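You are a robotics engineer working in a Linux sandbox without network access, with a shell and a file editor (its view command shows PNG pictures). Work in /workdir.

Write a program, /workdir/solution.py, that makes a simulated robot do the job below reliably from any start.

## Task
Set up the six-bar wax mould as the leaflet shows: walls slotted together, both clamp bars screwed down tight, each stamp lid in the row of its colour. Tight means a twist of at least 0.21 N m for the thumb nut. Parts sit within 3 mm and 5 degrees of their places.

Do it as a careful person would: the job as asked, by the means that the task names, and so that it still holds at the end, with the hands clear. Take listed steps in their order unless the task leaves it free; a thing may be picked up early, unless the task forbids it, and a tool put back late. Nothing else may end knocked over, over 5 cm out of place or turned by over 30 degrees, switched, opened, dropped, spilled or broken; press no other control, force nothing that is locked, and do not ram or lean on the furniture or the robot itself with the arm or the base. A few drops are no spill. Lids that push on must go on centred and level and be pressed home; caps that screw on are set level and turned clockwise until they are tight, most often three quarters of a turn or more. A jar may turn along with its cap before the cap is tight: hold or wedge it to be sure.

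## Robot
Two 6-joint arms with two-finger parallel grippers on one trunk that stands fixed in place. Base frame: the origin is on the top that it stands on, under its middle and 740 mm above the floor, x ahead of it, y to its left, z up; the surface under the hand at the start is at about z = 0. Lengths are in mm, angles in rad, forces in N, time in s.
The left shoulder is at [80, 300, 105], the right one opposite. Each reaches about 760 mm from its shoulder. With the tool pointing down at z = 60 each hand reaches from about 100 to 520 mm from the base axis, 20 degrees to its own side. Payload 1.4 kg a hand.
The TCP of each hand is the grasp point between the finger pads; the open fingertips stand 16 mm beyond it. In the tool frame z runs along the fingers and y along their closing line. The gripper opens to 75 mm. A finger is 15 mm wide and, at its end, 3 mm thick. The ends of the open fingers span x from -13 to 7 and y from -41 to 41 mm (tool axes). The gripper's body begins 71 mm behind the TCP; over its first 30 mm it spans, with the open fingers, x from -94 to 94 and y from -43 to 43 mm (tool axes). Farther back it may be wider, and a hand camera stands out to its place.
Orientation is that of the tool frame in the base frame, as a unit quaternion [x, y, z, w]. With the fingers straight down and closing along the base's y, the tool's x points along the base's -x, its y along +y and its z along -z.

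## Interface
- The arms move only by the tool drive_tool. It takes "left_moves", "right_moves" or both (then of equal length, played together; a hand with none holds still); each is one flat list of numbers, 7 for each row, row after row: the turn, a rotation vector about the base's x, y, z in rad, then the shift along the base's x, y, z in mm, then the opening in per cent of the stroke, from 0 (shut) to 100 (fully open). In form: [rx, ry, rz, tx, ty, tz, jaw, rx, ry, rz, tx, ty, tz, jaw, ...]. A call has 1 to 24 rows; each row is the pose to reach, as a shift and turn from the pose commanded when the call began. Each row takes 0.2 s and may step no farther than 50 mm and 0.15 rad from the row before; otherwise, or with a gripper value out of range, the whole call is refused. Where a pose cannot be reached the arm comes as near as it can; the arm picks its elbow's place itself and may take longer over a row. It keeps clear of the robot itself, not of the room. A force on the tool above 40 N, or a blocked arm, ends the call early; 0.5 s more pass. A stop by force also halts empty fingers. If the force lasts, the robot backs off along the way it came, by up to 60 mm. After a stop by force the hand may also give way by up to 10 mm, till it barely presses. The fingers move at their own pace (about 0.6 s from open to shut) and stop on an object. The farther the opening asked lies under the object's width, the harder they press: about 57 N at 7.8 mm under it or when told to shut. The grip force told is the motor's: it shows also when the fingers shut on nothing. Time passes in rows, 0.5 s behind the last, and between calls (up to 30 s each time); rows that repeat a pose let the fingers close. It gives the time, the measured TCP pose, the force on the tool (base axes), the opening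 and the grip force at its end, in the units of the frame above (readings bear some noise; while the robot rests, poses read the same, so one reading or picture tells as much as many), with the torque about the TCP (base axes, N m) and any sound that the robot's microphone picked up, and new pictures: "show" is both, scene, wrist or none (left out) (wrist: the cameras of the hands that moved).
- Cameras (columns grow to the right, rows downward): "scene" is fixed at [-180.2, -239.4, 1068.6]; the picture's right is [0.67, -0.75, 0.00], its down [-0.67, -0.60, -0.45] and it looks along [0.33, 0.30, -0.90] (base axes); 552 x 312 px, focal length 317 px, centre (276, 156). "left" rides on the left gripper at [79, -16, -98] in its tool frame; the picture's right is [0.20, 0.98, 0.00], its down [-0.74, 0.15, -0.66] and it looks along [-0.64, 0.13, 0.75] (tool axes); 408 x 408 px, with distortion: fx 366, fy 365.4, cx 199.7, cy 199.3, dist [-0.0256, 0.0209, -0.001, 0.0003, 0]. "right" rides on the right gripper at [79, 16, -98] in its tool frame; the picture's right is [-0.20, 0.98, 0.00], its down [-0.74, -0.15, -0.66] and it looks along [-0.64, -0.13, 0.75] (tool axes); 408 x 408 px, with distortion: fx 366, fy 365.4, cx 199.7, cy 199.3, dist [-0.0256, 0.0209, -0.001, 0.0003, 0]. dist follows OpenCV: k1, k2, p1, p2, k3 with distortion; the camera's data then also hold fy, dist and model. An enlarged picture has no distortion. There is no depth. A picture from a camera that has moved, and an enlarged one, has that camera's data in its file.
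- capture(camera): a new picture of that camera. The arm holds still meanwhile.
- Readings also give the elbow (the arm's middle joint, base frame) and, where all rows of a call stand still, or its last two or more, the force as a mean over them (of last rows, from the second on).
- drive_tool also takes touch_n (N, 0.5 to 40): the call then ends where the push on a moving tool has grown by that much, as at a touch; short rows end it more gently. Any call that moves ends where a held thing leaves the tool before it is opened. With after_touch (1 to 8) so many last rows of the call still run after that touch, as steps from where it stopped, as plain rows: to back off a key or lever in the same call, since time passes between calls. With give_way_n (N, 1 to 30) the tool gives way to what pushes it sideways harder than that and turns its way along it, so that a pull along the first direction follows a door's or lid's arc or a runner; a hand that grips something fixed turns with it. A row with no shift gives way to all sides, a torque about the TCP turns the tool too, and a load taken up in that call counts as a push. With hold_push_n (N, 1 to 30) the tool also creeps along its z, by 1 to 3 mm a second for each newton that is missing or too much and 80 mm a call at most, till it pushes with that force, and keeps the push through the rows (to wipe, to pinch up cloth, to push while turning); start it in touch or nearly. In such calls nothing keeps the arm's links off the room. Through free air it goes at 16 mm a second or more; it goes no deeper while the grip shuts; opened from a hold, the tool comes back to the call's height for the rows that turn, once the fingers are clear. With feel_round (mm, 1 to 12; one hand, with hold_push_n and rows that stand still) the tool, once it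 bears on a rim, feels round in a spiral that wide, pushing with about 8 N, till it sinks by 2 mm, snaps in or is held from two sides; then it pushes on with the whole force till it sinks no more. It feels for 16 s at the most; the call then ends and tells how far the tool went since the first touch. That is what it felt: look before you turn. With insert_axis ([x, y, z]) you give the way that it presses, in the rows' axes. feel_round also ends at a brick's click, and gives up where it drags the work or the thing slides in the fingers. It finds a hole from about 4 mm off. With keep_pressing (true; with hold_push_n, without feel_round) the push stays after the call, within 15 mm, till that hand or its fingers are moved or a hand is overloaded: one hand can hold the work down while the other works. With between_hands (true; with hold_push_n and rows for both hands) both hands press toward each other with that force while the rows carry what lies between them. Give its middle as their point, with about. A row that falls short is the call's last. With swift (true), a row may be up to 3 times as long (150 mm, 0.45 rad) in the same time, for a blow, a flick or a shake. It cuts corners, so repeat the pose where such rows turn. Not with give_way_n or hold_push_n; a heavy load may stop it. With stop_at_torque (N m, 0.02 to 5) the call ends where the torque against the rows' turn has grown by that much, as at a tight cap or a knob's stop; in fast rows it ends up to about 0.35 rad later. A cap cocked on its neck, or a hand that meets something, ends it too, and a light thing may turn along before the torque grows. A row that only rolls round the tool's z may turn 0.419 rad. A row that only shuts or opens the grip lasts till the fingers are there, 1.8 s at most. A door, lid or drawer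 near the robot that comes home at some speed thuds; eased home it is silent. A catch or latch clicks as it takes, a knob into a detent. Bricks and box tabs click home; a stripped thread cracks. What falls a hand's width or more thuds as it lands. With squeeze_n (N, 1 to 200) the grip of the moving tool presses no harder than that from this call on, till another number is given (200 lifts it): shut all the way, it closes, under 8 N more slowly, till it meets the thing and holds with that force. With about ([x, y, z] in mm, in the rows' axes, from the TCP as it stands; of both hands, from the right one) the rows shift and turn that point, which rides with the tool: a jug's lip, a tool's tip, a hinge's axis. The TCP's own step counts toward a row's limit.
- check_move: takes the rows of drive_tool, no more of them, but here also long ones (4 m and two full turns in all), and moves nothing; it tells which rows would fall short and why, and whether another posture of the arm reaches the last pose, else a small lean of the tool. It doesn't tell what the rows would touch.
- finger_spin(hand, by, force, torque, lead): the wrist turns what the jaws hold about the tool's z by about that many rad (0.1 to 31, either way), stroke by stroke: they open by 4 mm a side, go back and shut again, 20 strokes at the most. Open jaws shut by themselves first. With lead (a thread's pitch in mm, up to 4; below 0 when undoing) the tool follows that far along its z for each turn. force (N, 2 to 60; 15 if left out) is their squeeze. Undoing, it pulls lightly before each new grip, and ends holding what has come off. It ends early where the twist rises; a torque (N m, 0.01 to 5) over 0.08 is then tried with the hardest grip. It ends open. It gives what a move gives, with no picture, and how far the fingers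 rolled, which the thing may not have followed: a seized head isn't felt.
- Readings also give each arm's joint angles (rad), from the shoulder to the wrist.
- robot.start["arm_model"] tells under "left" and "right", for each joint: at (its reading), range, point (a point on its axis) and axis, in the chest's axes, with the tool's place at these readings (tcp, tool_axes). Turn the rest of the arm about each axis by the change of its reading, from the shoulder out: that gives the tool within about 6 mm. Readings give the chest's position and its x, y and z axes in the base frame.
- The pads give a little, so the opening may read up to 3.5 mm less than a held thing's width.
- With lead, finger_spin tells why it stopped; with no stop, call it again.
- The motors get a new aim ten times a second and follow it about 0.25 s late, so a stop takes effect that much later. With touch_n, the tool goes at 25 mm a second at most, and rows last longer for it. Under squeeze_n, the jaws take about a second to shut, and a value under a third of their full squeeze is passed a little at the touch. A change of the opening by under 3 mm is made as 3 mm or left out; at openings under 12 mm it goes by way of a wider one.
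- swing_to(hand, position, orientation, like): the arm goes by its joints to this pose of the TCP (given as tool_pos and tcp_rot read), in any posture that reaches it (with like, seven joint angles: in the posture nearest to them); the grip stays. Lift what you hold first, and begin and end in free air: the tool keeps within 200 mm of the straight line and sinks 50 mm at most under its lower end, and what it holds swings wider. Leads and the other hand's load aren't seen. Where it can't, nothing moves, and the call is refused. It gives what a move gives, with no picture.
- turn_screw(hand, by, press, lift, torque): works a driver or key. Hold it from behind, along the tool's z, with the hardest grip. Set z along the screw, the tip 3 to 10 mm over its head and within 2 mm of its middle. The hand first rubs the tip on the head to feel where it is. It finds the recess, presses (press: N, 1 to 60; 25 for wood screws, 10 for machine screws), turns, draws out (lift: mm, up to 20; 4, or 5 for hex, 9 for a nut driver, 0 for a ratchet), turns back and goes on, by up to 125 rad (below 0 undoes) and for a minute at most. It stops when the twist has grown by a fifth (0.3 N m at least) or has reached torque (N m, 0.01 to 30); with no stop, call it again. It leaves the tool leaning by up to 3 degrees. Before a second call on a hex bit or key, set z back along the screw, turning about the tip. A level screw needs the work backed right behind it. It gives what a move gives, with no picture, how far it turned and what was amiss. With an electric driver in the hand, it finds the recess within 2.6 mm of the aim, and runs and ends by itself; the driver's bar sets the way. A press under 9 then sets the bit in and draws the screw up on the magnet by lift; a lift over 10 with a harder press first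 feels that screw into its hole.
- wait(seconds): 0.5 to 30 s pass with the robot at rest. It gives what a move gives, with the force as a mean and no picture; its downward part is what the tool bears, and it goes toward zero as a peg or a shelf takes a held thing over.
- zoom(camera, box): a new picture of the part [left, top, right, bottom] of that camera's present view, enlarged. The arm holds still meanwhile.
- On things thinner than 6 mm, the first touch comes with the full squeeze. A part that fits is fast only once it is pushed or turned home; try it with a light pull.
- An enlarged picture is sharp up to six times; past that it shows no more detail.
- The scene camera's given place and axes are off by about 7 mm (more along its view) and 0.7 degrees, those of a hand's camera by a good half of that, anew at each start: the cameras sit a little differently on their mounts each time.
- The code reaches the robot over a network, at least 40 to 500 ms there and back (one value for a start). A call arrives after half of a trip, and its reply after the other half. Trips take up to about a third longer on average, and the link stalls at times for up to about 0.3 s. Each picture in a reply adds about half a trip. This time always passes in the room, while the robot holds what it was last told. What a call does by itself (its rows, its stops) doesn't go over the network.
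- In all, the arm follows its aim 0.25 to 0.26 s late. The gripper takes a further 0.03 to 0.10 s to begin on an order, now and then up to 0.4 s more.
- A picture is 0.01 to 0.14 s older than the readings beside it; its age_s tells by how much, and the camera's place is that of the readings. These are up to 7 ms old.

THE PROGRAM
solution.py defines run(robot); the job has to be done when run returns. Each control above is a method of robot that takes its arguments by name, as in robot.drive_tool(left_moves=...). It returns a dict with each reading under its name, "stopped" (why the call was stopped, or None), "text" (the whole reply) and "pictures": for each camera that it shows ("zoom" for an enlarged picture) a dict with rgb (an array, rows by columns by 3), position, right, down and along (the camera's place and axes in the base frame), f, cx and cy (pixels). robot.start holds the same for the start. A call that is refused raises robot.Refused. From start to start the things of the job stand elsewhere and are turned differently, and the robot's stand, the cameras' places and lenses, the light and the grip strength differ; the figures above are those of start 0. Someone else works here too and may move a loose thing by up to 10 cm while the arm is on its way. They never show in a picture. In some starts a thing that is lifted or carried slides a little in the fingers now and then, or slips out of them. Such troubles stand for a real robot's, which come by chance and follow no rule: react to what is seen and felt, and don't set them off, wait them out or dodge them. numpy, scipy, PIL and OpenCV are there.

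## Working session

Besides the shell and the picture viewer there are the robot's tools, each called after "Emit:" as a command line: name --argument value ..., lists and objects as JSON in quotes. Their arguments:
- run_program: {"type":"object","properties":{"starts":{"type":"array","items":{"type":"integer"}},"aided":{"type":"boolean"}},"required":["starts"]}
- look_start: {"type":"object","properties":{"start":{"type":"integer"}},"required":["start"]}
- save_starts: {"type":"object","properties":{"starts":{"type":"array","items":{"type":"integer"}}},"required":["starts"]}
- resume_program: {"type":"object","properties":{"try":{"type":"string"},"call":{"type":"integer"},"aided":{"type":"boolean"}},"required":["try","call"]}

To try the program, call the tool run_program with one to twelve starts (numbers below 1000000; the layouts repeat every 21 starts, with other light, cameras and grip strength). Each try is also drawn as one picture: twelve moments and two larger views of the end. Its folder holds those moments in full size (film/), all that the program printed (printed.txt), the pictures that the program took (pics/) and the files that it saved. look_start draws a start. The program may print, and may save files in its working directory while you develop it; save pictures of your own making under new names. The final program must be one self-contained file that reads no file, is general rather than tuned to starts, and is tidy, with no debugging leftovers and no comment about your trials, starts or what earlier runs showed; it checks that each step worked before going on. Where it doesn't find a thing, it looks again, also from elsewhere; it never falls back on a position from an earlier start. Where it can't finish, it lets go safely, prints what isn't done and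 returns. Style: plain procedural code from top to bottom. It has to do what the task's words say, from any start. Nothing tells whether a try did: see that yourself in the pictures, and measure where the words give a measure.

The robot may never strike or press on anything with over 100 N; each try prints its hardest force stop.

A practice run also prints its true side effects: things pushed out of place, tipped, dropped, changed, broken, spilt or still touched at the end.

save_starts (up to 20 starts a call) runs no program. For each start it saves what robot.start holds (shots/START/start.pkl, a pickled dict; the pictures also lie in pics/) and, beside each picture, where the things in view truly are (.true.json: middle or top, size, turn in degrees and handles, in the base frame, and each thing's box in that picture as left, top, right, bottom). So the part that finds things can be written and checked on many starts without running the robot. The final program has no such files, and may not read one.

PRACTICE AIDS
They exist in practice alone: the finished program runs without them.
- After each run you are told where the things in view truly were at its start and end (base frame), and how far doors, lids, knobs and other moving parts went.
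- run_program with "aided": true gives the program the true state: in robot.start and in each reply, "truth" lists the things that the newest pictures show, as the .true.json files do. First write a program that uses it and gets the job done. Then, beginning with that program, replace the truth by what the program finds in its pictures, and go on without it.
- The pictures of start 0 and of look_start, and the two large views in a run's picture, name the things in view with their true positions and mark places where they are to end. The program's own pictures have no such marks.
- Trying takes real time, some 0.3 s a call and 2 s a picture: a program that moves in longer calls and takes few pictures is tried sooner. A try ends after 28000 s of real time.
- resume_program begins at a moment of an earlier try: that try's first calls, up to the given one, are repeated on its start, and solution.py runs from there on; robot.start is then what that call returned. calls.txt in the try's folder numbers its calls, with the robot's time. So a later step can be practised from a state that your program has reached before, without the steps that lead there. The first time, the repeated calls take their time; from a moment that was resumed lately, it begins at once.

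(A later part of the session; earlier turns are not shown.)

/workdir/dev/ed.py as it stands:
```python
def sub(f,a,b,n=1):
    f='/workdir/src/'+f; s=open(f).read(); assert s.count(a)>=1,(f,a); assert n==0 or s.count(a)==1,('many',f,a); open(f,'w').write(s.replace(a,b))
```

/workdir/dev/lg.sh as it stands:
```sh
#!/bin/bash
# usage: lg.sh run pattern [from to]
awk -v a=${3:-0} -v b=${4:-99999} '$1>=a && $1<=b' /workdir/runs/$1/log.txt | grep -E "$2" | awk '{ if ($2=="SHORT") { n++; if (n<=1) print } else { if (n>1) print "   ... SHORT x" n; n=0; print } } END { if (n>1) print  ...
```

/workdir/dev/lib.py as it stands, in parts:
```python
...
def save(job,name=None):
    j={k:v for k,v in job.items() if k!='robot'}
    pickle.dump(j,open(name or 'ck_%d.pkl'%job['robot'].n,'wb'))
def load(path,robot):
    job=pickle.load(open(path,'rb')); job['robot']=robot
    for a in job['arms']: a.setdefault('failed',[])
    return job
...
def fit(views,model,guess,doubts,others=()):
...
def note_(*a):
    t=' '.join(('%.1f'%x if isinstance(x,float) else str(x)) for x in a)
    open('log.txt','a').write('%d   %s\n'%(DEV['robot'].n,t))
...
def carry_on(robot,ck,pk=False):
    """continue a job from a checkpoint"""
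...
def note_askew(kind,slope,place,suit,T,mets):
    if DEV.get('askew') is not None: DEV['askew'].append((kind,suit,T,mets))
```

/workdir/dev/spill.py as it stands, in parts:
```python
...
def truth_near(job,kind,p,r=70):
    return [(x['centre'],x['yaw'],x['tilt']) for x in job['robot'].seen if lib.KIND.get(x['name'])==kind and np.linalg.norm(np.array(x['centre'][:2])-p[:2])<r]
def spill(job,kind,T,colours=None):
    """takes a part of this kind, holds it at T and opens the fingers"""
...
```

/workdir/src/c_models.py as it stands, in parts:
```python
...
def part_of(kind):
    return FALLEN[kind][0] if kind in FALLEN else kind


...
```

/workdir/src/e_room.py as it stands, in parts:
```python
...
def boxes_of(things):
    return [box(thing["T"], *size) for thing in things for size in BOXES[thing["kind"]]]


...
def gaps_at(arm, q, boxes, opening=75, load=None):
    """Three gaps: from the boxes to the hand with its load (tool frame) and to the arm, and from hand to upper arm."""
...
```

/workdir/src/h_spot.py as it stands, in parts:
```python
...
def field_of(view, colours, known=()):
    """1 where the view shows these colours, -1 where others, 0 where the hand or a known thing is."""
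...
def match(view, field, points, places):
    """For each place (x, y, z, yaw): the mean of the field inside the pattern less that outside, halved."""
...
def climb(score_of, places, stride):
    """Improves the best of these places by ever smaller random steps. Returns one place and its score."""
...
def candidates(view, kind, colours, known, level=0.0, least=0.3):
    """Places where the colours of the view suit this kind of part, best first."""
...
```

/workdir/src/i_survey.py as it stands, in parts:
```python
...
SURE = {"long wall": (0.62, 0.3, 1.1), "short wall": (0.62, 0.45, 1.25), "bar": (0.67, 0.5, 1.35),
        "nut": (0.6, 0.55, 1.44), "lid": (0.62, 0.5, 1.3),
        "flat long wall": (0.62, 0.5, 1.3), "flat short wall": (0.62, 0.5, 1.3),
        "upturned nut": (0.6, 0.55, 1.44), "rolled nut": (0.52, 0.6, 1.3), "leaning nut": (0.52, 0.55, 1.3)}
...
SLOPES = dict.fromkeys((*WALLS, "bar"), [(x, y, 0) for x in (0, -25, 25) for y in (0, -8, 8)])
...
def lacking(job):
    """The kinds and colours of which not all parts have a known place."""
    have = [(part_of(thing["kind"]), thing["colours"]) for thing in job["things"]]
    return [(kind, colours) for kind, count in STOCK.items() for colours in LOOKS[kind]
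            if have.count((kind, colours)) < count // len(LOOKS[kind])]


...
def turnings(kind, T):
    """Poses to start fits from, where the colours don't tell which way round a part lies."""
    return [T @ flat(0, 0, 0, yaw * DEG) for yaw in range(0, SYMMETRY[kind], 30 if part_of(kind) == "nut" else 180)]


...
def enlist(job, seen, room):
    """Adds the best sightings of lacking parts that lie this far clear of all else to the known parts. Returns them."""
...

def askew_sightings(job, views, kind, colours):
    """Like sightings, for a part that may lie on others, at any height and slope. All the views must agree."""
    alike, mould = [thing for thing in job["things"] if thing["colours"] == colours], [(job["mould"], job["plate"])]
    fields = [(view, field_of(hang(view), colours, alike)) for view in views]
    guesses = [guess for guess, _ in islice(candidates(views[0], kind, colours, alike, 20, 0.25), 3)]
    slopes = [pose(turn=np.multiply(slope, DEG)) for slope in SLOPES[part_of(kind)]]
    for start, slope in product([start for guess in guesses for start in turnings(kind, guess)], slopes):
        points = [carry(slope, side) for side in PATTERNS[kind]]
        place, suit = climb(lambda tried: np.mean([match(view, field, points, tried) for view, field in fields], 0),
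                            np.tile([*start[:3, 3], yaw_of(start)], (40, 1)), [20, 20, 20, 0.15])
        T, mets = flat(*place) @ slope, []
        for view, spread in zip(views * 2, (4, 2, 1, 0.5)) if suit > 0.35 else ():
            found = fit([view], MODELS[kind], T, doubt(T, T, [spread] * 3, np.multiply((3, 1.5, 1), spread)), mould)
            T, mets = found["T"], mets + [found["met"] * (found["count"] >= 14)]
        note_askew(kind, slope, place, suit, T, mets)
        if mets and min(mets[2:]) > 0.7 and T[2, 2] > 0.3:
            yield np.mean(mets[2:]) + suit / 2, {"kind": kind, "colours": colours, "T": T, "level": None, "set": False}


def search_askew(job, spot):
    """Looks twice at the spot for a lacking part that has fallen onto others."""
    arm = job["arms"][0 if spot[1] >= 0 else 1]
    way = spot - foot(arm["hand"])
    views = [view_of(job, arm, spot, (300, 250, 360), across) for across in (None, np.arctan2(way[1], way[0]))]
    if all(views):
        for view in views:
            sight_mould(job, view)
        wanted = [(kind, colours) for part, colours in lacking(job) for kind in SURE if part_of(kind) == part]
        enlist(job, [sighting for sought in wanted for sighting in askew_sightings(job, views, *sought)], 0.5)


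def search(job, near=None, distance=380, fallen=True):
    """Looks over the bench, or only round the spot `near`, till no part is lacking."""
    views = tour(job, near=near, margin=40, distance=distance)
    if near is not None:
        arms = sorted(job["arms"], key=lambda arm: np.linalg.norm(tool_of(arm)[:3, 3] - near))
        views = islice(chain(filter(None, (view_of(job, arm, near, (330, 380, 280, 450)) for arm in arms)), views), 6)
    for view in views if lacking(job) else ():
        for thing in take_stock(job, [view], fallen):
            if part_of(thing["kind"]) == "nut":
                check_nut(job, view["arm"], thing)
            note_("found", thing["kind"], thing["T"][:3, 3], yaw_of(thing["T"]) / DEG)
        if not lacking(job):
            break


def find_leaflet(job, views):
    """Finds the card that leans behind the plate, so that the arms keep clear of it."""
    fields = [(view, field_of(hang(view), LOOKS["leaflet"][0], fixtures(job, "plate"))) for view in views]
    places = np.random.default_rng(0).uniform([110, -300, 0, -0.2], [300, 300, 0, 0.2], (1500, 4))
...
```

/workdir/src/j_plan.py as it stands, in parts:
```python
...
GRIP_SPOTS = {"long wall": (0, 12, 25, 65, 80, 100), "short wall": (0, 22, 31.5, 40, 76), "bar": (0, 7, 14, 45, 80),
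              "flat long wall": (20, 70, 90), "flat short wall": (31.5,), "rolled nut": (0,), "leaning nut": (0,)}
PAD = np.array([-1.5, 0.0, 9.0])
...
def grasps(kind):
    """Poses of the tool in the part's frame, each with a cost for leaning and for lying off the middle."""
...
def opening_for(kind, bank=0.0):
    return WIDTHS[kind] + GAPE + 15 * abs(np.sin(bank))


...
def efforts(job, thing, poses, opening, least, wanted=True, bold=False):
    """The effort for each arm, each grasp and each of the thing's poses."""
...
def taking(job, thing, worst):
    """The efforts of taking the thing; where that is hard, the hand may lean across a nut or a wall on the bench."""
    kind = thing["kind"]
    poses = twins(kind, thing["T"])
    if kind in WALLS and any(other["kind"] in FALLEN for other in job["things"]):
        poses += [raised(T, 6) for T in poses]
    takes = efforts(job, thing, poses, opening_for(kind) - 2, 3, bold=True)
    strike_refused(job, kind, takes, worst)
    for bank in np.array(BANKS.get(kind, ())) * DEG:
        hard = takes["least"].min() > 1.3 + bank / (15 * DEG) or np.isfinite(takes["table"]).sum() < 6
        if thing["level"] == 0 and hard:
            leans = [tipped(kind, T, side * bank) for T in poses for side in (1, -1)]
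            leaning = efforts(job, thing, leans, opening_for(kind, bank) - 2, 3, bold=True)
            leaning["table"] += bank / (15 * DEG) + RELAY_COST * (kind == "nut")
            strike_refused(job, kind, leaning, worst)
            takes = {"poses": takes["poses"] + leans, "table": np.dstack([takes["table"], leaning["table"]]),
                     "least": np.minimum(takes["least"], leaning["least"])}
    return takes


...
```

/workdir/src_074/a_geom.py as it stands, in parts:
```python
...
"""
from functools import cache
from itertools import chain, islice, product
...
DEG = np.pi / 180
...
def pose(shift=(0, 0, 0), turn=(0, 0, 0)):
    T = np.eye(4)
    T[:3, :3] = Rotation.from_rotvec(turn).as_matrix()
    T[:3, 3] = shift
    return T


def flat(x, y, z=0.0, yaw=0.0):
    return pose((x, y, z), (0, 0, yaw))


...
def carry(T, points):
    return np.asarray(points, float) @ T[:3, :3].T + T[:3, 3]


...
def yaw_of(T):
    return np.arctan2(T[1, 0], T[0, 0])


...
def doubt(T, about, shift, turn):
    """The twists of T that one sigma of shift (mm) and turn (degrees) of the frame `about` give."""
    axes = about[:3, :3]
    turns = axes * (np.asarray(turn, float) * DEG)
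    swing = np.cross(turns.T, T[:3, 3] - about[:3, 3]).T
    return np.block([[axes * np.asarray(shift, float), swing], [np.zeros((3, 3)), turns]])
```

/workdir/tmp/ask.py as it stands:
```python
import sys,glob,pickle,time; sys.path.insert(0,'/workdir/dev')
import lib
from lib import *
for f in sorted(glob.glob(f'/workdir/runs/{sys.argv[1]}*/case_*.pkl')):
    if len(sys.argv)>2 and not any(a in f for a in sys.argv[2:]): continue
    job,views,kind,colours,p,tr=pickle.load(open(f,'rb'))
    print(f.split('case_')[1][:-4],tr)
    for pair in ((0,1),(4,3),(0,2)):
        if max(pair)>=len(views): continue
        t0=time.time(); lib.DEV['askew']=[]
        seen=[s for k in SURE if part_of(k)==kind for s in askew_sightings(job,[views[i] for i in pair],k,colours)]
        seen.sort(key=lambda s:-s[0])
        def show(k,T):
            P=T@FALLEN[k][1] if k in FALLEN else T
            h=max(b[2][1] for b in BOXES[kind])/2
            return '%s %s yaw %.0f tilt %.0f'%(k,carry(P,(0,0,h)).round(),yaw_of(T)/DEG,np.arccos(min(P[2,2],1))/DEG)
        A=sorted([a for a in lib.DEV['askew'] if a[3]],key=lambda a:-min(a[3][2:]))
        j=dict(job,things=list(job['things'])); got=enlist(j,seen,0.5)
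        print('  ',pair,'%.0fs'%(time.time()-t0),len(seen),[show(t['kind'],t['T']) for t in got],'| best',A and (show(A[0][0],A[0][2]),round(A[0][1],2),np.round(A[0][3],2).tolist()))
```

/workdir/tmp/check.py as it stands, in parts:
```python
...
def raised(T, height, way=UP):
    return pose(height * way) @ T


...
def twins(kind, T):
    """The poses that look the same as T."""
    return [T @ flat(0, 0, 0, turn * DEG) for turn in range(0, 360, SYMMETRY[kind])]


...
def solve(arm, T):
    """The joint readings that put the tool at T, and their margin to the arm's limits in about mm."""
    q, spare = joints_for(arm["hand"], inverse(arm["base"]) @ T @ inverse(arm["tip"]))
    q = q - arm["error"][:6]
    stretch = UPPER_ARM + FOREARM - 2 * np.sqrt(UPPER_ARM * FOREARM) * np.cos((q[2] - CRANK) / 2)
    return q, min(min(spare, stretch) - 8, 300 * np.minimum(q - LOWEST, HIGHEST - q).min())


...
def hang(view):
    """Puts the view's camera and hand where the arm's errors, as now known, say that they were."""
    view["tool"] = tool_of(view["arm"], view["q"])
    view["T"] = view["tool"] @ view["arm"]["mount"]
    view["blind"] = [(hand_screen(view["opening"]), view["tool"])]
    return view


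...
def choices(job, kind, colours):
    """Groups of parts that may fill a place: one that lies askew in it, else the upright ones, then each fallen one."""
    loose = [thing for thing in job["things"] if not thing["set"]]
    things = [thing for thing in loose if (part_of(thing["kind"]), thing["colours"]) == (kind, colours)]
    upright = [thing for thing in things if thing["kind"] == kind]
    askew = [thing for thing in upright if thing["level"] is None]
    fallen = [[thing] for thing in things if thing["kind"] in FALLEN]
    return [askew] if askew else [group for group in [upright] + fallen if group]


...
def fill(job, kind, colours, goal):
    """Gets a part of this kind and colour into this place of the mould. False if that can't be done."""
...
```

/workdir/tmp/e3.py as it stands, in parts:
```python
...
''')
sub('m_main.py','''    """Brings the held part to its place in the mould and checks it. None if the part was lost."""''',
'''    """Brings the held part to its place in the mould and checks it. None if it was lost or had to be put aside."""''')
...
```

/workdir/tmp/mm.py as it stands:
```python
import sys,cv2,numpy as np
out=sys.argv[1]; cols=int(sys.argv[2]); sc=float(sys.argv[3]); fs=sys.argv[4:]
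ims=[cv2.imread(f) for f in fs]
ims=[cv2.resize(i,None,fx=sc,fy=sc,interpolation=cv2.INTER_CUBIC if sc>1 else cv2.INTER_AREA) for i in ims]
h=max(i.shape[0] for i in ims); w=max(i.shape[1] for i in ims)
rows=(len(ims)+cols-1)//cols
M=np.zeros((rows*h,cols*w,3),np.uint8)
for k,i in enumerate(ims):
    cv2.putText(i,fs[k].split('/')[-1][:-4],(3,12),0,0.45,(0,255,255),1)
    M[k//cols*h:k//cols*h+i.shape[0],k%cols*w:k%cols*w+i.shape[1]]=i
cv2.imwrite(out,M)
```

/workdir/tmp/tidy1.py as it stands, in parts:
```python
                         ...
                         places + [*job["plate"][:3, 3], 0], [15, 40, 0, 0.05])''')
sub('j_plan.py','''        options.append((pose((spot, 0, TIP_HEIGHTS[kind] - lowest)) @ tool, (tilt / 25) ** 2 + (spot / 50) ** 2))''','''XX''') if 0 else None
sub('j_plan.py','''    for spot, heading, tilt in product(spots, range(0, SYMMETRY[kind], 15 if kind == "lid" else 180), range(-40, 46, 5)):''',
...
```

```bash
cd /workdir && python3 - <<'E'
import re
s=open('src/i_survey.py').read()
a=s.index('def askew_sightings'); b=s.index('def search_askew')
s=s[:a]+'''def askew_sightings(job, views, kind, colours):
    """Like sightings, for a part that may lie on others, at any height and slope. Both views must agree."""
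    alike, mould = [thing for thing in job["things"] if thing["colours"] == colours], [(job["mould"], job["plate"])]
    fields = [(view, field_of(hang(view), colours, alike)) for view in views]

    def suit_of(T, places):
        points = [carry(T, side) for side in PATTERNS[kind]]
        return np.mean([match(view, field, points, places) for view, field in fields], axis=0)

    guesses = [guess for guess, _ in islice(candidates(views[0], kind, colours, alike, 20, 0.25), 3)]
    slopes = [pose(turn=np.multiply(slope, DEG)) for slope in SLOPES[part_of(kind)]]
    for start, slope in product([start for guess in guesses for start in turnings(kind, guess)], slopes):
        place, suit = climb(partial(suit_of, slope), np.tile([*start[:3, 3], yaw_of(start)], (40, 1)), [20, 20, 20, 0.15])
        if suit > 0.35:
            T, mets = flat(*place) @ slope, []
            for view, spread in zip(views * 2, (4, 2, 1, 0.5)):
                found = fit([view], MODELS[kind], T, spread * doubt(T, T, (1, 1, 1), (3, 1.5, 1)), mould)
                T, mets = found["T"], mets[-1:] + [found["met"] * (found["count"] >= 14)]
            merit = np.mean(mets) + suit_of(T, np.zeros((1, 4)))[0]
            note_askew(kind, slope, place, merit, T, mets)
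            if min(mets) > 0.65 and merit > 1.35 and T[2, 2] > 0.3:
                yield merit + T[2, 2] / 2, {"kind": kind, "colours": colours, "T": T, "level": None, "set": False}


'''+s[b:]
s=s.replace('askew_sightings(job, views, *sought)], 0.5)','askew_sightings(job, views, *sought)], -2.5)')
open('src/i_survey.py','w').write(s)
t=open('tmp/ask.py').read()
t=t.replace('enlist(j,seen,0.5)','enlist(j,seen,-2.5)').replace('key=lambda a:-min(a[3][2:])','key=lambda a:-a[1]')
t=t.replace("        j=dict","        far=[a for a in A if not any(np.linalg.norm(carry(a[2],(0,0,8))[:2]-x[0][:2])<15 for x in tr[-1:]) and min(a[3])>0.6]\n        j=dict")
t=t.replace("A and (show(A[0][0],A[0][2]),round(A[0][1],2),np.round(A[0][3],2).tolist()))","A and '%.2f'%A[0][1],'| false',far and (show(far[0][0],far[0][2]),'%.2f'%far[0][1],np.round(far[0][3],2).tolist()))")
open('tmp/ask.py','w').write(t)
E
grep -n "^from functools" src/*.py; sed -i 's/^from functools import cache$/from functools import cache, partial/' src/a_geom.py; python3 tmp/ask.py 076 2>&1 | sed 's/np.float64//g'
```

```text
src/a_geom.py:7:from functools import cache
bar1 [([207.0, 194.0, 6.0], -92.0, 0), ([265.0, 195.0, 6.0], -91.0, 0)]
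   (0, 1) 6s 8 ['bar [266. 195.   5.] yaw 89 tilt 2'] | best 1.61 | false ('bar [321. 219.  13.] yaw 91 tilt 21', '1.10', [0.62, 0.85])
   (4, 3) 4s 0 [] | best 1.11 | false ('bar [268. 257.  20.] yaw 89 tilt 46', '1.06', [0.87, 0.87])
   (0, 2) 5s 6 ['bar [265. 196.   6.] yaw 89 tilt 2'] | best 1.41 | false ('bar [321. 195.  22.] yaw -90 tilt 12', '0.94', [0.69, 0.81])
lid1 [([411.0, 25.0, 31.0], -180.0, 63)]
   (0, 1) 4s 0 [] | best 1.25 | false []
   (4, 3) 4s 3 ['lid [413.  25.  32.] yaw 0 tilt 62'] | best 1.61 | false ('lid [414.  44.  16.] yaw 1 tilt 18', '1.04', [0.72, 0.6])
   (0, 2) 4s 0 [] | best 1.33 | false []
lid2 [([379.0, 280.0, 60.0], -120.0, 0)]
   (0, 1) 5s 5 ['lid [379. 281.  60.] yaw 60 tilt 0'] | best 1.80 | false []
   (4, 3) 12s 16 ['lid [378. 279.  60.] yaw 60 tilt 1'] | best 1.96 | false []
   (0, 2) 5s 7 ['lid [378. 280.  60.] yaw 60 tilt 1'] | best 1.94 | false []
nut1 [([371.0, -154.0, 9.0], -166.0, 0)]
   (0, 1) 17s 2 ['nut [ 371. -154.    6.] yaw -65 tilt 1'] | best 1.92 | false []
   (4, 3) 17s 1 ['nut [ 371. -153.    7.] yaw -40 tilt 1'] | best 1.88 | false []
   (0, 2) 16s 1 ['nut [ 369. -154.    8.] yaw -51 tilt 1'] | best 1.89 | false []
real [([501.0, 227.0, 20.0], -76.0, 90)]
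   (0, 1) 21s 18 ['flat short wall [501. 227.  19.] yaw 104 tilt 90'] | best 1.87 | false []
   (4, 3) 11s 9 ['flat short wall [502. 229.  19.] yaw 104 tilt 89'] | best 1.79 | false []
   (0, 2) 22s 26 ['flat short wall [502. 227.  20.] yaw 104 tilt 90'] | best 1.79 | false []
short1 [([381.0, 495.0, 15.0], -157.0, 90)]
   (0, 1) 12s 9 ['flat short wall [380. 498.  17.] yaw -157 tilt 91'] | best 1.88 | false []
   (4, 3) 13s 9 ['flat short wall [381. 496.  17.] yaw -158 tilt 91'] | best 1.59 | false ('short wall [351. 408.  -3.] yaw 1 tilt 15', '0.95', [0.93, 0.71])
   (0, 2) 11s 9 ['flat short wall [382. 497.  18.] yaw -157 tilt 91'] | best 1.56 | false []
```

```bash
cd /workdir && python3 - <<'E'
import sys; sys.path.insert(0,'dev')
from ed import sub
sub('i_survey.py','merit > 1.35','merit > 1.22')
sub('i_survey.py','''        place, suit = climb(partial(suit_of, slope), np.tile([*start[:3, 3], yaw_of(start)], (40, 1)), [20, 20, 20, 0.15])
''','''        places = np.tile([*start[:3, 3], yaw_of(start)], (40, 1))
        place, suit = climb(partial(suit_of, slope), places, [20, 20, 20, 0.15])
''')
sub('i_survey.py','''        if not lacking(job):
            break


def find_leaflet''','''        if not lacking(job):
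            break
    if fallen and lacking(job):
        search_askew(job, job["plate"][:3, 3] if near is None else near)


def find_leaflet''')
sub('i_survey.py','''        enlist(job, [sighting for sought in wanted for sighting in askew_sightings(job, views, *sought)], -2.5)
''','''        enlist(job, [sighting for sought in wanted for sighting in askew_sightings(job, views, *sought)], -2.5)
        note_("found askew", [(t["kind"], t["T"][:3, 3].round(), t["T"][2, 2].round(2)) for t in job["things"] if t["level"] is None and not t["set"]])
''')
sub('m_main.py','''one that lies askew in it, else the upright ones, then each fallen one."""''','''any that lies askew, else the upright ones, then each fallen one."""''')
sub('m_main.py','''    askew = [thing for thing in upright if thing["level"] is None]
''','''    askew = [[thing] for thing in things if thing["level"] is None]
''')
sub('m_main.py','''    return [askew] if askew else [group''','''    return askew or [group''')
sub('j_plan.py','''"flat long wall": (20, 70, 90), "flat short wall": (31.5,), "rolled nut": (0,), "leaning nut": (0,)}''','''"flat long wall": (20, 70, 90), "flat short wall": (16, 31.5, 47), "rolled nut": (0,),
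              "leaning nut": (0,)}''')
E
python3 dev/build.py tmp/check.py; sed -n '/^def effort(/,/^def squeeze/p' src/j_plan.py; sed -n '/^def clutter/,/^def /p' src/*.py | head -12
cat > tmp/ask2.py <<'E'
import sys,glob,pickle,time; sys.path.insert(0,'/workdir/dev')
import lib
from lib import *
for f in sorted(glob.glob(f'/workdir/runs/{sys.argv[1]}*/case_*.pkl')):
    if len(sys.argv)>2 and not any(a in f for a in sys.argv[2:]): continue
    job,views,kind,colours,p,tr=pickle.load(open(f,'rb'))
    seen=[s for k in SURE if part_of(k)==kind for s in askew_sightings(job,views[:2],k,colours)]
    for t in enlist(job,seen,-2.5):
        tk=efforts(job,t,twins(t['kind'],t['T']),opening_for(t['kind'])-2,3,bold=True)
        G=grasps(t['kind'])
        ok=np.argwhere(np.isfinite(tk['table']))
        print(f.split('case_')[1][:-4],t['kind'],len(ok),'least %.1f'%tk['least'].min(),sorted({(int(h),round(G[i][0][0,3]/8)*8) for h,i,_ in ok}))
E
python3 tmp/ask2.py 076 real lid short1
```

```text
unused: [] twice: []
2137 lines; longest 120
def effort(arm, tool, around, opening, least, bold=False):
    """A cost for working with the tool at this pose; infinite where it can't be done.

    `around` holds the boxes of the things and those of the robot; a bold pose is left for the robot to judge.
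    """
    q, spare = solve(arm, tool)
    spare = min(spare - least, solve(arm, raised(tool, 32))[1]) if spare > least else 0
    room = gaps_at(arm, q, around[0], opening)[:2].min() if spare > 0 else 0
    if room < 1.5:
        return np.inf
    crowded = crowding(arm, q, around[1], opening)
    if crowded > 13 and (gaps_at(arm, q, around[1], opening) < ((1.5, -25, -25) if bold else 1.5)).any():
        return np.inf
    failures = sum(np.linalg.norm(gap(tool, other) * [1, 1, 1, 80, 80, 80]) < 22 for other in arm["failed"])
    return 20 / (spare + 10) + 6 / (min(room, 6) + 1) - 6 / 7 + crowded / 8 + 5 * failures


def efforts(job, thing, poses, opening, least, wanted=True, bold=False):
    """The effort for each arm, each grasp and each of the thing's poses."""
    options = grasps(thing["kind"])
    table = np.full((len(HANDS), len(options), len(poses)), np.inf)
    for arm, rows, asked in zip(job["arms"], table, np.broadcast_to(wanted, table.shape[:2])):
        around = clutter(job, arm, thing), robot_boxes(job, arm)
        for index in np.flatnonzero(asked):
            rows[index] = [effort(arm, T @ options[index][0], around, opening, least, bold) for T in poses]
    return {"poses": poses, "table": table, "least": table.min(2)}


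def squeeze(job, arm, tool):
def clutter(job, arm, leave_out=None):
    things = [thing for thing in job["things"] if thing is not leave_out and thing is not arm["held"]]
    return [BENCH] + boxes_of(things + job["fixtures"])


def obstacles(job, arm):
lid1 lid 121 least 0.1 [(0, 8), (1, -8), (1, 0), (1, 8)]
lid2 lid 231 least 0.1 [(0, -8), (0, 0), (0, 8)]
real flat short wall 0 least inf []
short1 flat short wall 71 least 0.2 [(0, -48), (0, -40), (0, -32), (0, -24), (0, -16), (0, -8), (0, 16), (0, 24), (0, 32), (0, 40), (0, 48), (0, 56)]
```

```bash
cd /workdir && cat > tmp/ask3.py <<'E'
import sys,glob,pickle,time; sys.path.insert(0,'/workdir/dev')
import lib
from lib import *
job,views,kind,colours,p,tr=pickle.load(open('/workdir/runs/076_start641865/case_real.pkl','rb'))
seen=list(askew_sightings(job,views[:2],'flat short wall',colours))
t=enlist(job,seen,-2.5)[0]; print(t['T'].round(2)); G=grasps(t['kind']); arm=job['arms'][0]
for dz in (0,1,2,3):
    tk=efforts(job,t,[raised(t['T'],dz)],opening_for(t['kind'])-2,3,bold=True)
    ok=np.argwhere(np.isfinite(tk['table'])); print(dz,len(ok),tk['least'].min(),sorted({(int(h),round(G[i][0][0,3]/8)*8) for h,i,_ in ok}))
for g,c in G:
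    if abs(g[2,0])<0.01:
        q,sp=solve(arm,raised(t['T'],2)@g)
        if sp>0: print(g[0,3].round(),'spare %.0f'%sp,{f['kind']:round(float(gaps_at(arm,q,boxes_of([f]),38)[:2].min()),1) for f in job['fixtures']+[x for x in job['things'] if x['set']][::-1] if gaps_at(arm,q,boxes_of([f]),38)[:2].min()<8})
E
python3 tmp/ask3.py
```

```text
[[ -0.24  -0.97   0.   501.2 ]
 [  0.97  -0.24  -0.   226.59]
 [  0.     0.     1.    15.33]
 [  0.     0.     0.     1.  ]]
0 0 inf []
1 5 1.4107131652158404 [(0, -48), (0, -40), (0, 16)]
2 6 0.9881334584122835 [(0, -48), (0, -40), (0, 16)]
3 6 0.727299860463711 [(0, -48), (0, -40), (0, 16)]
-46.0 spare 20 {'plate': 3.3, 'short wall': 2.7}
-33.0 spare 2 {'plate': -2.4}
-30.0 spare 28 {'plate': -2.1}
-18.0 spare 13 {'plate': -1.8, 'long wall': 5.2}
-14.0 spare 35 {'plate': -2.6}
14.0 spare 34 {'plate': 3.4, 'long wall': -0.8}
18.0 spare 49 {'plate': -1.8, 'long wall': 2.2}
30.0 spare 45 {'plate': 3.4, 'long wall': -3.5}
33.0 spare 55 {'plate': 3.4, 'long wall': -1.6}
46.0 spare 57 {'plate': 3.4, 'long wall': -4.0}
48.0 spare 61 {'plate': 3.4, 'long wall': -3.9}
```

```bash
cd /workdir && python3 - <<'E'
import sys; sys.path.insert(0,'dev')
from ed import sub
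sub('j_plan.py','''        poses += [raised(T, 6) for T in poses]
''','''        poses += [raised(T, 6) for T in poses]
    elif thing["level"] is None:
        poses += [raised(T, 1.5) for T in poses]
''')
E
cat > solution.py <<'E'
import sys; sys.path.insert(0,'/workdir/dev')
from spill import *
def run(robot):
    job,steps=carry_on(robot,'075_start641865/ck_389.pkl')
    search(job,np.array([525.,249,0]))
    while steps[0][0]!='nut' and fill(job,*steps[0]): steps.pop(0)
    print(job['robot'].n,'left',len(steps))
    T=flat(380,-150,0,0.5)@pose((-8,0,9),(0,64*DEG,0))
    t=spill(job,'nut',T)
    search(job,T[:3,3]*[1,1,0])
    print(job['robot'].n,truth_near(job,'nut',T[:3,3]),[(t['kind'],t['T'][:3,3].round()) for t in job['things'] if 'nut' in t['kind']])
    while steps[0][0]=='nut' and fill(job,*steps[0]): steps.pop(0)
    print(job['robot'].n,'left',len(steps)); save(job)
E
```

```text
(no output)
```

Emit:
resume_program --try "075_start641865" --call 389 --aided true

```text
start 641865: the program ran to its end; ended at 2616 s after 800 calls; force stops 0; side effects: none; picture: runs/077_start641865/film.png
truly, at the start (base frame, mm): long mould wall middle [376.0, 412.0, 21.0], turned 0.0 degrees; long mould wall middle [376.0, 448.0, 21.0], turned 0.0 degrees; long mould wall middle [376.0, 484.0, 21.0], turned 0.0 degrees; short mould wall middle [195.0, 479.0, 14.0], turned 90.0 degrees; short mould wall middle [524.0, 248.0, 14.0], turned -86.0 degrees; short mould wall middle [376.0, 592.0, 18.0], turned 0.0 degrees; short mould wall middle [425.0, 728.0, 14.0], turned -38.0 degrees; clamp bar middle [207.0, 194.0, 6.0], turned -92.0 degrees; clamp bar middle [254.0, 187.0, 6.0], turned -90.0 degrees; stamp lid middle [465.0, -47.0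, 16.0], turned -87.0 degrees; stamp lid middle [120.0, 108.0, 16.0], turned -74.0 degrees; stamp lid middle [308.0, -273.0, 16.0], turned 102.0 degrees; stamp lid middle [71.0, -137.0, 16.0], turned -152.0 degrees; stamp lid middle [339.0, -57.0, 16.0], turned -62.0 degrees; stamp lid middle [576.0, -173.0, 16.0], turned -131.0 degrees; thumb nut middle [417.0, -143.0, 9.0], turned 167.0 degrees
truly, at the end (base frame, mm): long mould wall middle [464.0, 200.0, 27.0], turned 90.0 degrees; long mould wall middle [401.0, 200.0, 27.0], turned -90.0 degrees; long mould wall middle [338.0, 200.0, 27.0], turned -90.0 degrees; short mould wall middle [401.0, 65.0, 30.0], turned 0.0 degrees; short mould wall middle [401.0, 245.0, 30.0], turned 0.0 degrees; short mould wall middle [401.0, 155.0, 30.0], turned 0.0 degrees; short mould wall middle [402.0, 334.0, 30.0], turned -180.0 degrees; clamp bar middle [323.0, 199.0, 44.0], turned -90.0 degrees; clamp bar middle [479.0, 201.0, 44.0], turned 90.0 degrees; stamp lid middle [465.0, -47.0, 16.0], turned -87.0 degrees; stamp lid middle [71.0, -137.0, 16.0], turned -152.0 degrees; stamp lid middle [339.0, -57.0, 16.0], turned -62.0 degrees; stamp lid middle [576.0, -173.0, 16.0], turned -131.0 degrees; thumb nut middle [323.0, 200.0, 59.0], turned -157.0 degrees; thumb nut middle [479.0, 200.0, 59.0], turned 167.0 degrees; leaflet middle [650.0, 113.0, 133.0], turned -89.0 degrees
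459 short wall outcome None []
593 short wall outcome None []
694 bar outcome False []
865 bar outcome None []
916 left 8
no way to spill nut
916 [([417.0, -143.0, 9.0], 167.0, 0)] [('nut', array([235., -41.,   0.])), ('nut', array([ 418., -145.,    0.]))]
1189 left 6
```

```bash
cd /workdir; W=150 dev/lg.sh 077_start641865 "MOVE|OUTCOME|found|BARRED|NOPATH|gripped|SHORT|way up|seen|FORCE|STOPPED" | sed 's/np.float64//g' | cut -c1-150 | head -50
```

```text
417   found askew [('flat short wall', array([502., 228.,  15.]), (1.0))]
417   MOVE flat short wall [502. 228.] -> [ 0. 45.]  cost 1.7 left spot 19 tilt 10 bank 0 head 284 t -0
431   gripped 26.9
448   gripped 7.6
459   OUTCOME None []
463   found short wall [160.  -61.8   0. ] -29.5
478   MOVE short wall [160. -62.] -> [ 0. 45.]  cost 0.7 left spot 20 tilt 5 bank 0 head 330 t 82
492   gripped 7.6
510   seen 0.97 0.97 157 [-0.57  0.49  0.11] top 0.3
510   OUTCOME True [([400.0, 246.0, 30.0], 0.0, 0)]
510   MOVE short wall [424. 732.] -> [  0. 135.]  cost 3.4 left spot 20 tilt 5 bank -15 head 143 t 129
529   gripped 7.3
593   OUTCOME None []
598   found short wall [ 60.37 530.1    0.  ] 89.9
598   MOVE short wall [ 60. 530.] -> [  0. 135.]  cost 0.5 left spot 20 tilt 5 bank 0 head 90 t 306
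612   gripped 7.6
632   seen 0.98 0.96 165 [-0.6  -0.1   0.03] top 0.1
632   OUTCOME True [([400.0, 334.0, 30.0], 180.0, 0)]
632   MOVE bar [254. 186.] -> [78.  0.]  cost 1.2 left spot -2 tilt -0 bank 0 head 269 t 354
646   gripped 19.6
676   seen 0.97 0.95 72 [0.35 0.38 0.06] top 0.3
676   OUTCOME True [([479.0, 201.0, 44.0], 90.0, 0)]
684   MOVE bar [207. 193.] -> [-78.   0.]  cost 1.0 left spot -1 tilt -0 bank 0 head 267 t 431
694   OUTCOME False []
705   MOVE bar [206. 194.] -> [-78.   0.]  cost 1.3 left spot 7 tilt -10 bank 0 head 87 t 447
718   gripped 19.6
865   OUTCOME None []
875   found bar [207.89 115.2    0.  ] 86.6
875   MOVE bar [208. 115.] -> [-78.   0.]  cost 1.0 left spot -2 tilt -0 bank 0 head 267 t 756
891   gripped 19.6
916   seen 0.99 0.99 139 [ 0.28 -0.81 -0.42] top 0.2
916   OUTCOME True [([323.0, 199.0, 44.0], -90.0, 0)]
916   MOVE nut [235. -41.] -> [78.  0.]  cost 0.7 left spot -2 tilt 5 bank 0 head 199 t 820
931   gripped 26.6
1057   OUTCOME True [([479.0, 200.0, 58.0], 167.0, 0)]
1057   MOVE nut [ 418. -145.] -> [-78.   0.]  cost 2.4 left spot -6 tilt 30 bank 0 head 312 t 1062
1071   gripped 26.6
1189   OUTCOME True [([323.0, 200.0, 59.0], -157.0, 0)]
```

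```bash
cd /workdir && sed -n 1,34p src/l_place.py; sed -n 69,122p src/l_place.py; awk '$1>=529 && $1<=560 || $1>=718 && $1<=775' runs/077_start641865/log.txt | cut -c1-150 | head -50
```

```text
# ---------------------------------------------------------------- putting parts into the mould

def line_up(job, arm, T, allowed):
    """Brings the held part to the pose T of the mould's frame, by sight. Returns the mould's pose, or None."""
    for _ in range(4):
        view = look(job, arm)
        if dropped(arm):
            return None
        sight_held(job, view)
        mould = sight_mould(job, view, [(MODELS[arm["held"]["kind"]], view["tool"] @ arm["grip"])])
        mould = job["plate"] if mould is None else mould
        target = mould @ T @ inverse(arm["grip"])
        if short_of(arm, target) < 9:
            settle(job, arm, target, allowed)
            return mould
        glide(job, arm, raised(target, 3), 12)
    return None


def shaken(T, force, shift, turn, count):
    """Steps that circle about T and rock about its upright."""
    twists = [np.array([shift * np.cos(angle), shift * np.sin(angle), 0, 0, 0, turn * DEG * np.sin(1.5 * angle)])
              for angle in np.arange(count) * np.pi / 3]
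    return [(nudge(T, twist), force) for twist in twists] + [(T, force)] * 2


def sunk(arm, goal):
    """How far the highest corner of the held part is over its place in the goal; infinite if it was lost."""
    points = part_points(arm["held"]["kind"])
    return np.inf if dropped(arm) else (carry(held_at(arm), points) - carry(goal, points))[:, 2].max()


def put_short_wall(job, arm, goal):
    """Lowers the wall into the notches; where its own notches miss, it tries a little farther along them."""
    mould = line_up(job, arm, raised(goal, 33), within(0.8, 2, 0.6, 0.5))
    if mould is None:
        return False
    for shift in (0, 2.5, -2.5, 5, -5):
        seat = mould @ goal @ flat(shift, 0)
        steps = [(held_at(arm), 0 * UP), (raised(seat, 19), 0 * UP), (raised(seat, 17), 0 * UP),
                 (raised(seat, 8), -2 * UP), (seat, -5 * UP)]
        bear(job, arm, between(steps, (6, 3, 5, 4)))
        note_("down", shift, gap(seat, held_at(arm))[:3], sunk(arm, seat))
        if not 6 < sunk(arm, seat) < np.inf:
            break
    bear(job, arm, shaken(seat, -6 * UP, 1.5, 0.6, 12))
    relax(job, arm)
    note_("pressed", gap(seat, held_at(arm))[:3], sunk(arm, seat))
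    return sunk(arm, seat) < 5


def dab(job, arm, top, spot, lift=3):
    """Lowers the held part at this spot beside the pose `top` till it bears on something. Returns where it got to."""
    steps = [(lift, 0)] * 3 + [(2, 0), (1, 0), (0, 0), (-1.5, 0), (-3, 0), (-4, 1), (-5, 2), (-5, 2)]
    bear(job, arm, [(pose(spot + height * UP) @ top, -force * UP) for height, force in steps])
    return gap(top, held_at(arm))[:3]


def feel_in(job, arm, goal, rim, play):
    """Feels the height of the rim, then dabs the held part at the likeliest spots till it sinks below that.

    `rim` is how far over its seat the part stands when it misses by more than `play`. Returns the seat, or None.
    """
    mould = line_up(job, arm, raised(goal, rim + 3), within(0.6, 1.5, 0.6, 0.4))
    if mould is None:
        return None
    top = raised(mould @ goal, rim)
    felt = dab(job, arm, top, 4.5 * top[:3, 0])[2]
    if felt < -2.5:
        felt = max(dab(job, arm, top, -4.5 * top[:3, 0], 6)[2], -2.5)
    top = raised(top, felt)
    note_("rim", top[2, 3] - (mould @ goal)[2, 3] - rim)
    spots = corners_of(np.arange(-5, 5.1, 0.4), np.arange(-5, 5.1, 0.4), (0,))
    close = np.linalg.norm(spots[:, None] - spots, axis=2) < 1.25 * play
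    chance, bias = np.exp(-np.linalg.norm(spots, axis=1) / 0.9), np.zeros(3)
    for _ in range(35):
        wanted = spots[np.argmax(close @ chance)]
        landed = dab(job, arm, top, wanted - bias)
        note_("dab", wanted[:2], landed)
        if dropped(arm):
            return None
        if landed[2] < -3.3:
            return pose(landed * [0.5, 0.5, 0]) @ raised(top, -rim)
        chance = chance * (1 - 0.85 * np.exp(-0.5 * ((spots - landed)[:, :2] ** 2).sum(1) / play ** 2))
        bias = np.clip(bias + 0.4 * (landed - wanted) * [1, 1, 0], -4, 4)
    return None
529   gripped 7.3
540   down 0 [-1.14 -0.36  7.41] 7.7
541   down 2.5 [-0.04  1.05  7.4 ] 7.7
542   down -2.5 [1.14 0.67 7.65] 7.9
543   down 5 [1.23 0.54 7.08] 7.4
544   down -5 [1.14 0.81 7.45] 7.9
546   pressed [1.86 0.57 8.78] 10.1
559   down 0 [ 0.02 -0.43  9.65] 10.0
560   down 2.5 [0.86 0.52 9.42] 10.5
718   gripped 19.6
728   rim 2.3
729   dab [-0.2 -0.2] [-0.13 -0.12  0.06]
730   dab [0.6 0.2] [-0.36 -0.1  -0.15]
731   dab [1.  0.6] [ 0.32  1.29 -0.48]
732   dab [ 1.  -0.6] [-1.44 -0.66 -0.38]
733   dab [ 1.  -0.6] [ 1.81 -2.06  0.21]
734   dab [ 1.4 -0.2] [-0.24 -0.46 -0.17]
735   dab [1.4 0.2] [ 2.26  1.13 -0.06]
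736   dab [ 1.4 -0.2] [ 0.85 -0.69 -0.53]
737   dab [-1.4  1.4] [-0.82  2.02  0.07]
738   dab [-0.2 -2.2] [ 0.22 -2.92 -0.12]
739   dab [-1.8  1. ] [-0.76  1.68  0.03]
740   dab [ 1.8 -0.2] [ 1.99 -0.61  0.14]
741   dab [-2.2  0.6] [-2.61  1.15 -0.5 ]
742   dab [-1.  -1.8] [ 0.02 -2.06 -0.09]
743   dab [1. 1.] [1.59 0.17 0.13]
744   dab [-1.8 -1.8] [-0.89 -1.13  0.17]
745   dab [1.  2.2] [0.61 1.93 0.2 ]
746   dab [-2.6 -0.6] [-2.99 -0.55  0.16]
747   dab [-1.8 -2.2] [-2.26 -2.36  0.2 ]
748   dab [-1.8  0.6] [-2.36  1.12  0.19]
749   dab [1.8 2.6] [ 1.08  1.53 -0.26]
750   dab [ 3.4 -0.2] [ 3.04 -0.94 -0.23]
751   dab [0.2 3.4] [0.25 2.85 0.12]
752   dab [-1.4  0.6] [-1.22  1.41  0.15]
753   dab [2.2 2.6] [1.78 3.1  0.09]
754   dab [-1. -3.] [-1.2  -2.7  -0.14]
755   dab [3.4 1. ] [ 3.43  1.23 -0.55]
756   dab [-1.8  3.4] [-1.5   2.27  0.1 ]
757   dab [ 1.8 -3. ] [ 2.32 -2.76  0.11]
758   dab [-1.8 -0.2] [-2.42 -0.81 -0.38]
759   dab [ 1.  -1.4] [ 1.68 -0.93 -0.17]
760   dab [-1.   3.8] [-0.62  4.16 -0.18]
761   dab [ 0.6 -3.8] [ 0.04 -3.81 -0.29]
762   dab [-3.  3.] [-3.59  3.1   0.05]
763   dab [-4.2  0.6] [-2.82  0.97  0.21]
773   rim 1.7
774   dab [-0.2 -0.2] [-1.62 -2.21 -0.15]
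775   dab [0.2 0.2] [ 0.13 -0.91 -0.13]
```

```bash
cd /workdir && R=runs/077_start641865; ls $R/fits | sort -V | awk -F_ '$1>=718 && $1<=865' | tr '\n' ' '; awk '$1>=718 && $1<=775' $R/fits.txt | cut -c1-170; awk '$1>=684 && $1<=694' $R/log.txt | cut -c1-150; awk '$1>=684 && $1<=694' $R/fits.txt | cut -c1-170; awk '$1>=891 && $1<=916' $R/log.txt | cut -c1-100; awk '$1>=891 && $1<=905' $R/fits.txt | cut -c1-170
```

```text
0722_309_bar.jpg 0722_310_bar.jpg 0722_311_mould.jpg 0725_312_bar.jpg 0725_313_bar.jpg 0725_314_mould.jpg 0767_315_bar.jpg 0767_316_bar.jpg 0767_317_mould.jpg 0770_318_bar.jpg 0770_319_bar.jpg 0770_320_mould.jpg 0812_321_bar.jpg 0812_322_mould.jpg 0815_323_bar.jpg 0815_324_bar.jpg 0815_325_mould.jpg 0860_326_bar.jpg 722 bar met 0.79 n 97 off 0.0 x 0.27 [0.11 0.8  1.97] [0.13 0.03 0.55]
722 bar met 0.86 n 96 off 0.0 x 0.53 [0.28 7.91 3.17] [ 1.14 -0.02  0.35]
722 mould met 0.97 n 410 off 0.0 x 0.96 [ 0.37 -0.68 -0.14] [-0.29 -0.18  0.07]
725 bar met 0.80 n 96 off 0.0 x 0.23 [ 0.26 -0.53 -0.23] [0.25 0.01 0.33]
725 bar met 0.82 n 97 off 0.0 x 0.35 [ 0.31 -4.91 -0.13] [0.78 0.01 0.23]
725 mould met 0.98 n 468 off 0.0 x 0.97 [ 0.18 -1.63 -0.54] [ 0.03 -0.15  0.03]
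767 bar met 0.80 n 97 off 0.0 x 0.29 [ 0.27 -0.01 -0.64] [ 0.36 -0.01  0.27]
767 bar met 0.81 n 96 off 0.0 x 0.29 [ 0.27  0.07 -0.65] [ 0.81 -0.    0.21]
767 mould met 0.98 n 457 off 0.0 x 0.97 [-0.2  -1.87 -0.01] [-0.21 -0.22 -0.19]
770 bar met 0.78 n 96 off 0.0 x 0.18 [0.32 1.63 0.77] [-0.08  0.01  0.14]
770 bar met 0.81 n 96 off 0.0 x 0.34 [0.34 3.04 0.77] [-0.05  0.01  0.12]
770 mould met 0.96 n 424 off 0.0 x 0.95 [0.66 0.81 0.07] [ 0.09 -0.17  0.28]
684   MOVE bar [207. 193.] -> [-78.   0.]  cost 1.0 left spot -1 tilt -0 bank 0 head 267 t 431
694   OUTCOME False []
689 bar met 0.99 n 115 off 0.0 x 0.99 [-0.7   1.22  0.59] [-0.04  0.01  0.07]
689 bar met 1.00 n 115 off 0.0 x 1.00 [-0.68  1.1   0.39] [-0.07  0.    0.06]
689 bar met 0.99 n 115 off 0.0 x 0.99 [6.27 0.84 0.58] [-0.04  0.04  0.08]
689 bar met 1.00 n 115 off 0.0 x 1.00 [-7.64  1.36  0.25] [-0.1  -0.04  0.07]
693 bar met 0.34 n 105 off 0.0 x 0.19 [-6.74  1.88 -1.97] [ 0.04 -0.06 -1.85]
891   gripped 19.6
904   rim 2.5
905   dab [-0.2 -0.2] [-1.33  0.58 -9.35]
906   low [-0.39  0.31  7.04] 7.5
907   swayed [-1.65  0.99  1.01] 1.2
908   swayed [-1.54  0.25  0.88] 1.2
916   seen 0.99 0.99 139 [ 0.28 -0.81 -0.42] top 0.2
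916   OUTCOME True [([323.0, 199.0, 44.0], -90.0, 0)]
916   MOVE nut [235. -41.] -> [78.  0.]  cost 0.7 left spot -2 tilt 5 bank 0 head 199 t 820
895 bar met 0.97 n 102 off 0.0 x 0.95 [-0.49  0.66  1.38] [ 0.72 -0.05  0.14]
895 mould met 0.93 n 504 off 0.0 x 0.92 [-0.98  2.19 -1.33] [-0.03  0.3   0.17]
898 bar met 0.99 n 101 off 0.0 x 0.98 [-0.52  0.14  0.25] [ 0.02 -0.01  0.2 ]
898 mould met 0.97 n 490 off 0.0 x 0.97 [ 0.28  0.78 -0.33] [-0.22 -0.12  0.18]
```

```bash
cd /workdir && R=runs/077_start641865/fits; python3 tmp/mm.py tmp/a.png 3 0.6 $R/0722_309_bar.jpg $R/0722_310_bar.jpg $R/0725_312_bar.jpg $R/0767_315_bar.jpg $(ls $R/0693_* | head -1) $(ls $R/0898_*bar* | head -1); python3 -c "
import cv2; print(cv2.imread('tmp/a.png').shape)"
```

```text
(734, 1101, 3)
```

View /workdir/tmp/a.png

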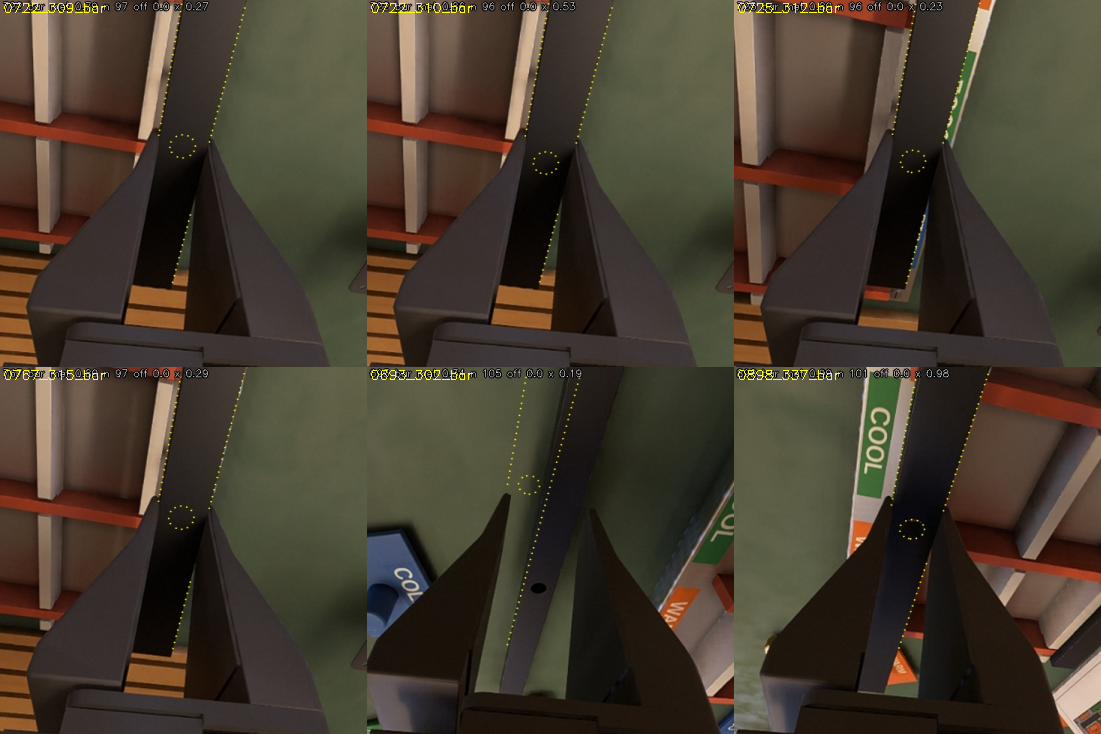

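```bash
cd /workdir && awk '$1>=705 && $1<=718' runs/077_start641865/fits.txt | cut -c1-60; python3 - <<'E'
import glob,re,collections,numpy as np
best=collections.defaultdict(dict)
for r in glob.glob('runs/06[789]_start*'):
    L=open(r+'/log.txt').read().split('\n')
    spans=[];a=None
    for l in L:
        if 'MOVE' in l: a=int(l.split()[0])
        if a and ('gripped' in l): spans.append((a,int(l.split()[0]))); a=None
    for l in open(r+'/fits.txt'):
        m=re.match(r'(\d+) (.*?) met ([\d.]+) n (\d+) off \S+ x ([\d.]+)',l)
        if m and m[2]!='mould':
            n=int(m[1]); ph='pick' if any(a<n<=b for a,b in spans) else 'other'
            if ph=='other': continue
            k=(r,n); v=(float(m[3]),float(m[5]))
            best[m[2]][k]=max(best[m[2]].get(k,(0,0)),v)
for kind,d in best.items():
    x=np.array([v[1] for v in d.values() if v[0]>0.55]); print(kind,len(x),'across quantiles',np.quantile(x,[0,0.005,0.01,0.03,0.1,0.5]).round(2))
    if kind!='nut' and kind!='lid': print('   ',[(k[0][5:],k[1],v) for k,v in d.items() if v[0]>0.55 and v[1]<0.6][:8])
E
```

```text
708 bar met 0.55 n 94 off 0.0 x 0.00 [ 9.63 -0.45 -1.48] [0.
708 bar met 0.57 n 96 off 0.0 x 0.00 [ 9.65  0.59 -1.38] [-0
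708 bar met 0.57 n 96 off 0.0 x 0.14 [ 2.71  1.03 -1.07] [-0
708 bar met 0.28 n 126 off 0.0 x 0.12 [-3.15 -1.22 -0.04] [ 
712 bar met 0.70 n 140 off 0.0 x 0.04 [ 0.35 -0.12 -0.59] [ 
716 bar met 0.84 n 145 off 0.0 x 0.27 [-0.03  1.66 -0.62] [ 
long wall 330 across quantiles [0.12 0.16 0.19 0.34 0.61 0.84]
    [('068_start319', 219, (0.88, 0.59)), ('068_start319', 258, (0.91, 0.49)), ('069_start328', 173, (0.84, 0.3)), ('069_start328', 242, (0.84, 0.43)), ('068_start311', 214, (0.86, 0.2)), ('067_start252', 198, (0.89, 0.54)), ('067_start234', 301, (0.87, 0.58)), ('069_start329', 229, (0.91, 0.47))]
short wall 441 across quantiles [0.06 0.1  0.14 0.34 0.46 0.85]
    [('068_start319', 319, (0.95, 0.53)), ('069_start328', 310, (0.89, 0.36)), ('069_start328', 340, (0.89, 0.52)), ('069_start328', 370, (0.88, 0.37)), ('068_start311', 364, (0.85, 0.36)), ('068_start311', 399, (0.85, 0.36)), ('068_start311', 431, (0.88, 0.55)), ('067_start252', 293, (0.9, 0.48))]
bar 222 across quantiles [0.57 0.57 0.58 0.78 0.85 0.98]
    [('068_start308', 441, (0.94, 0.58)), ('068_start270', 587, (0.83, 0.59)), ('067_start270', 534, (0.8, 0.57)), ('067_start144', 606, (0.85, 0.57))]
nut 237 across quantiles [0.61 0.65 0.69 0.73 0.8  0.88]
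lid 653 across quantiles [0.51 0.52 0.55 0.58 0.67 0.88]
rolled nut 6 across quantiles [0.44 0.44 0.45 0.46 0.5  0.58]
    [('067_start294', 819, (0.6, 0.56)), ('067_start294', 843, (0.64, 0.44)), ('067_start294', 851, (0.71, 0.55))]
```

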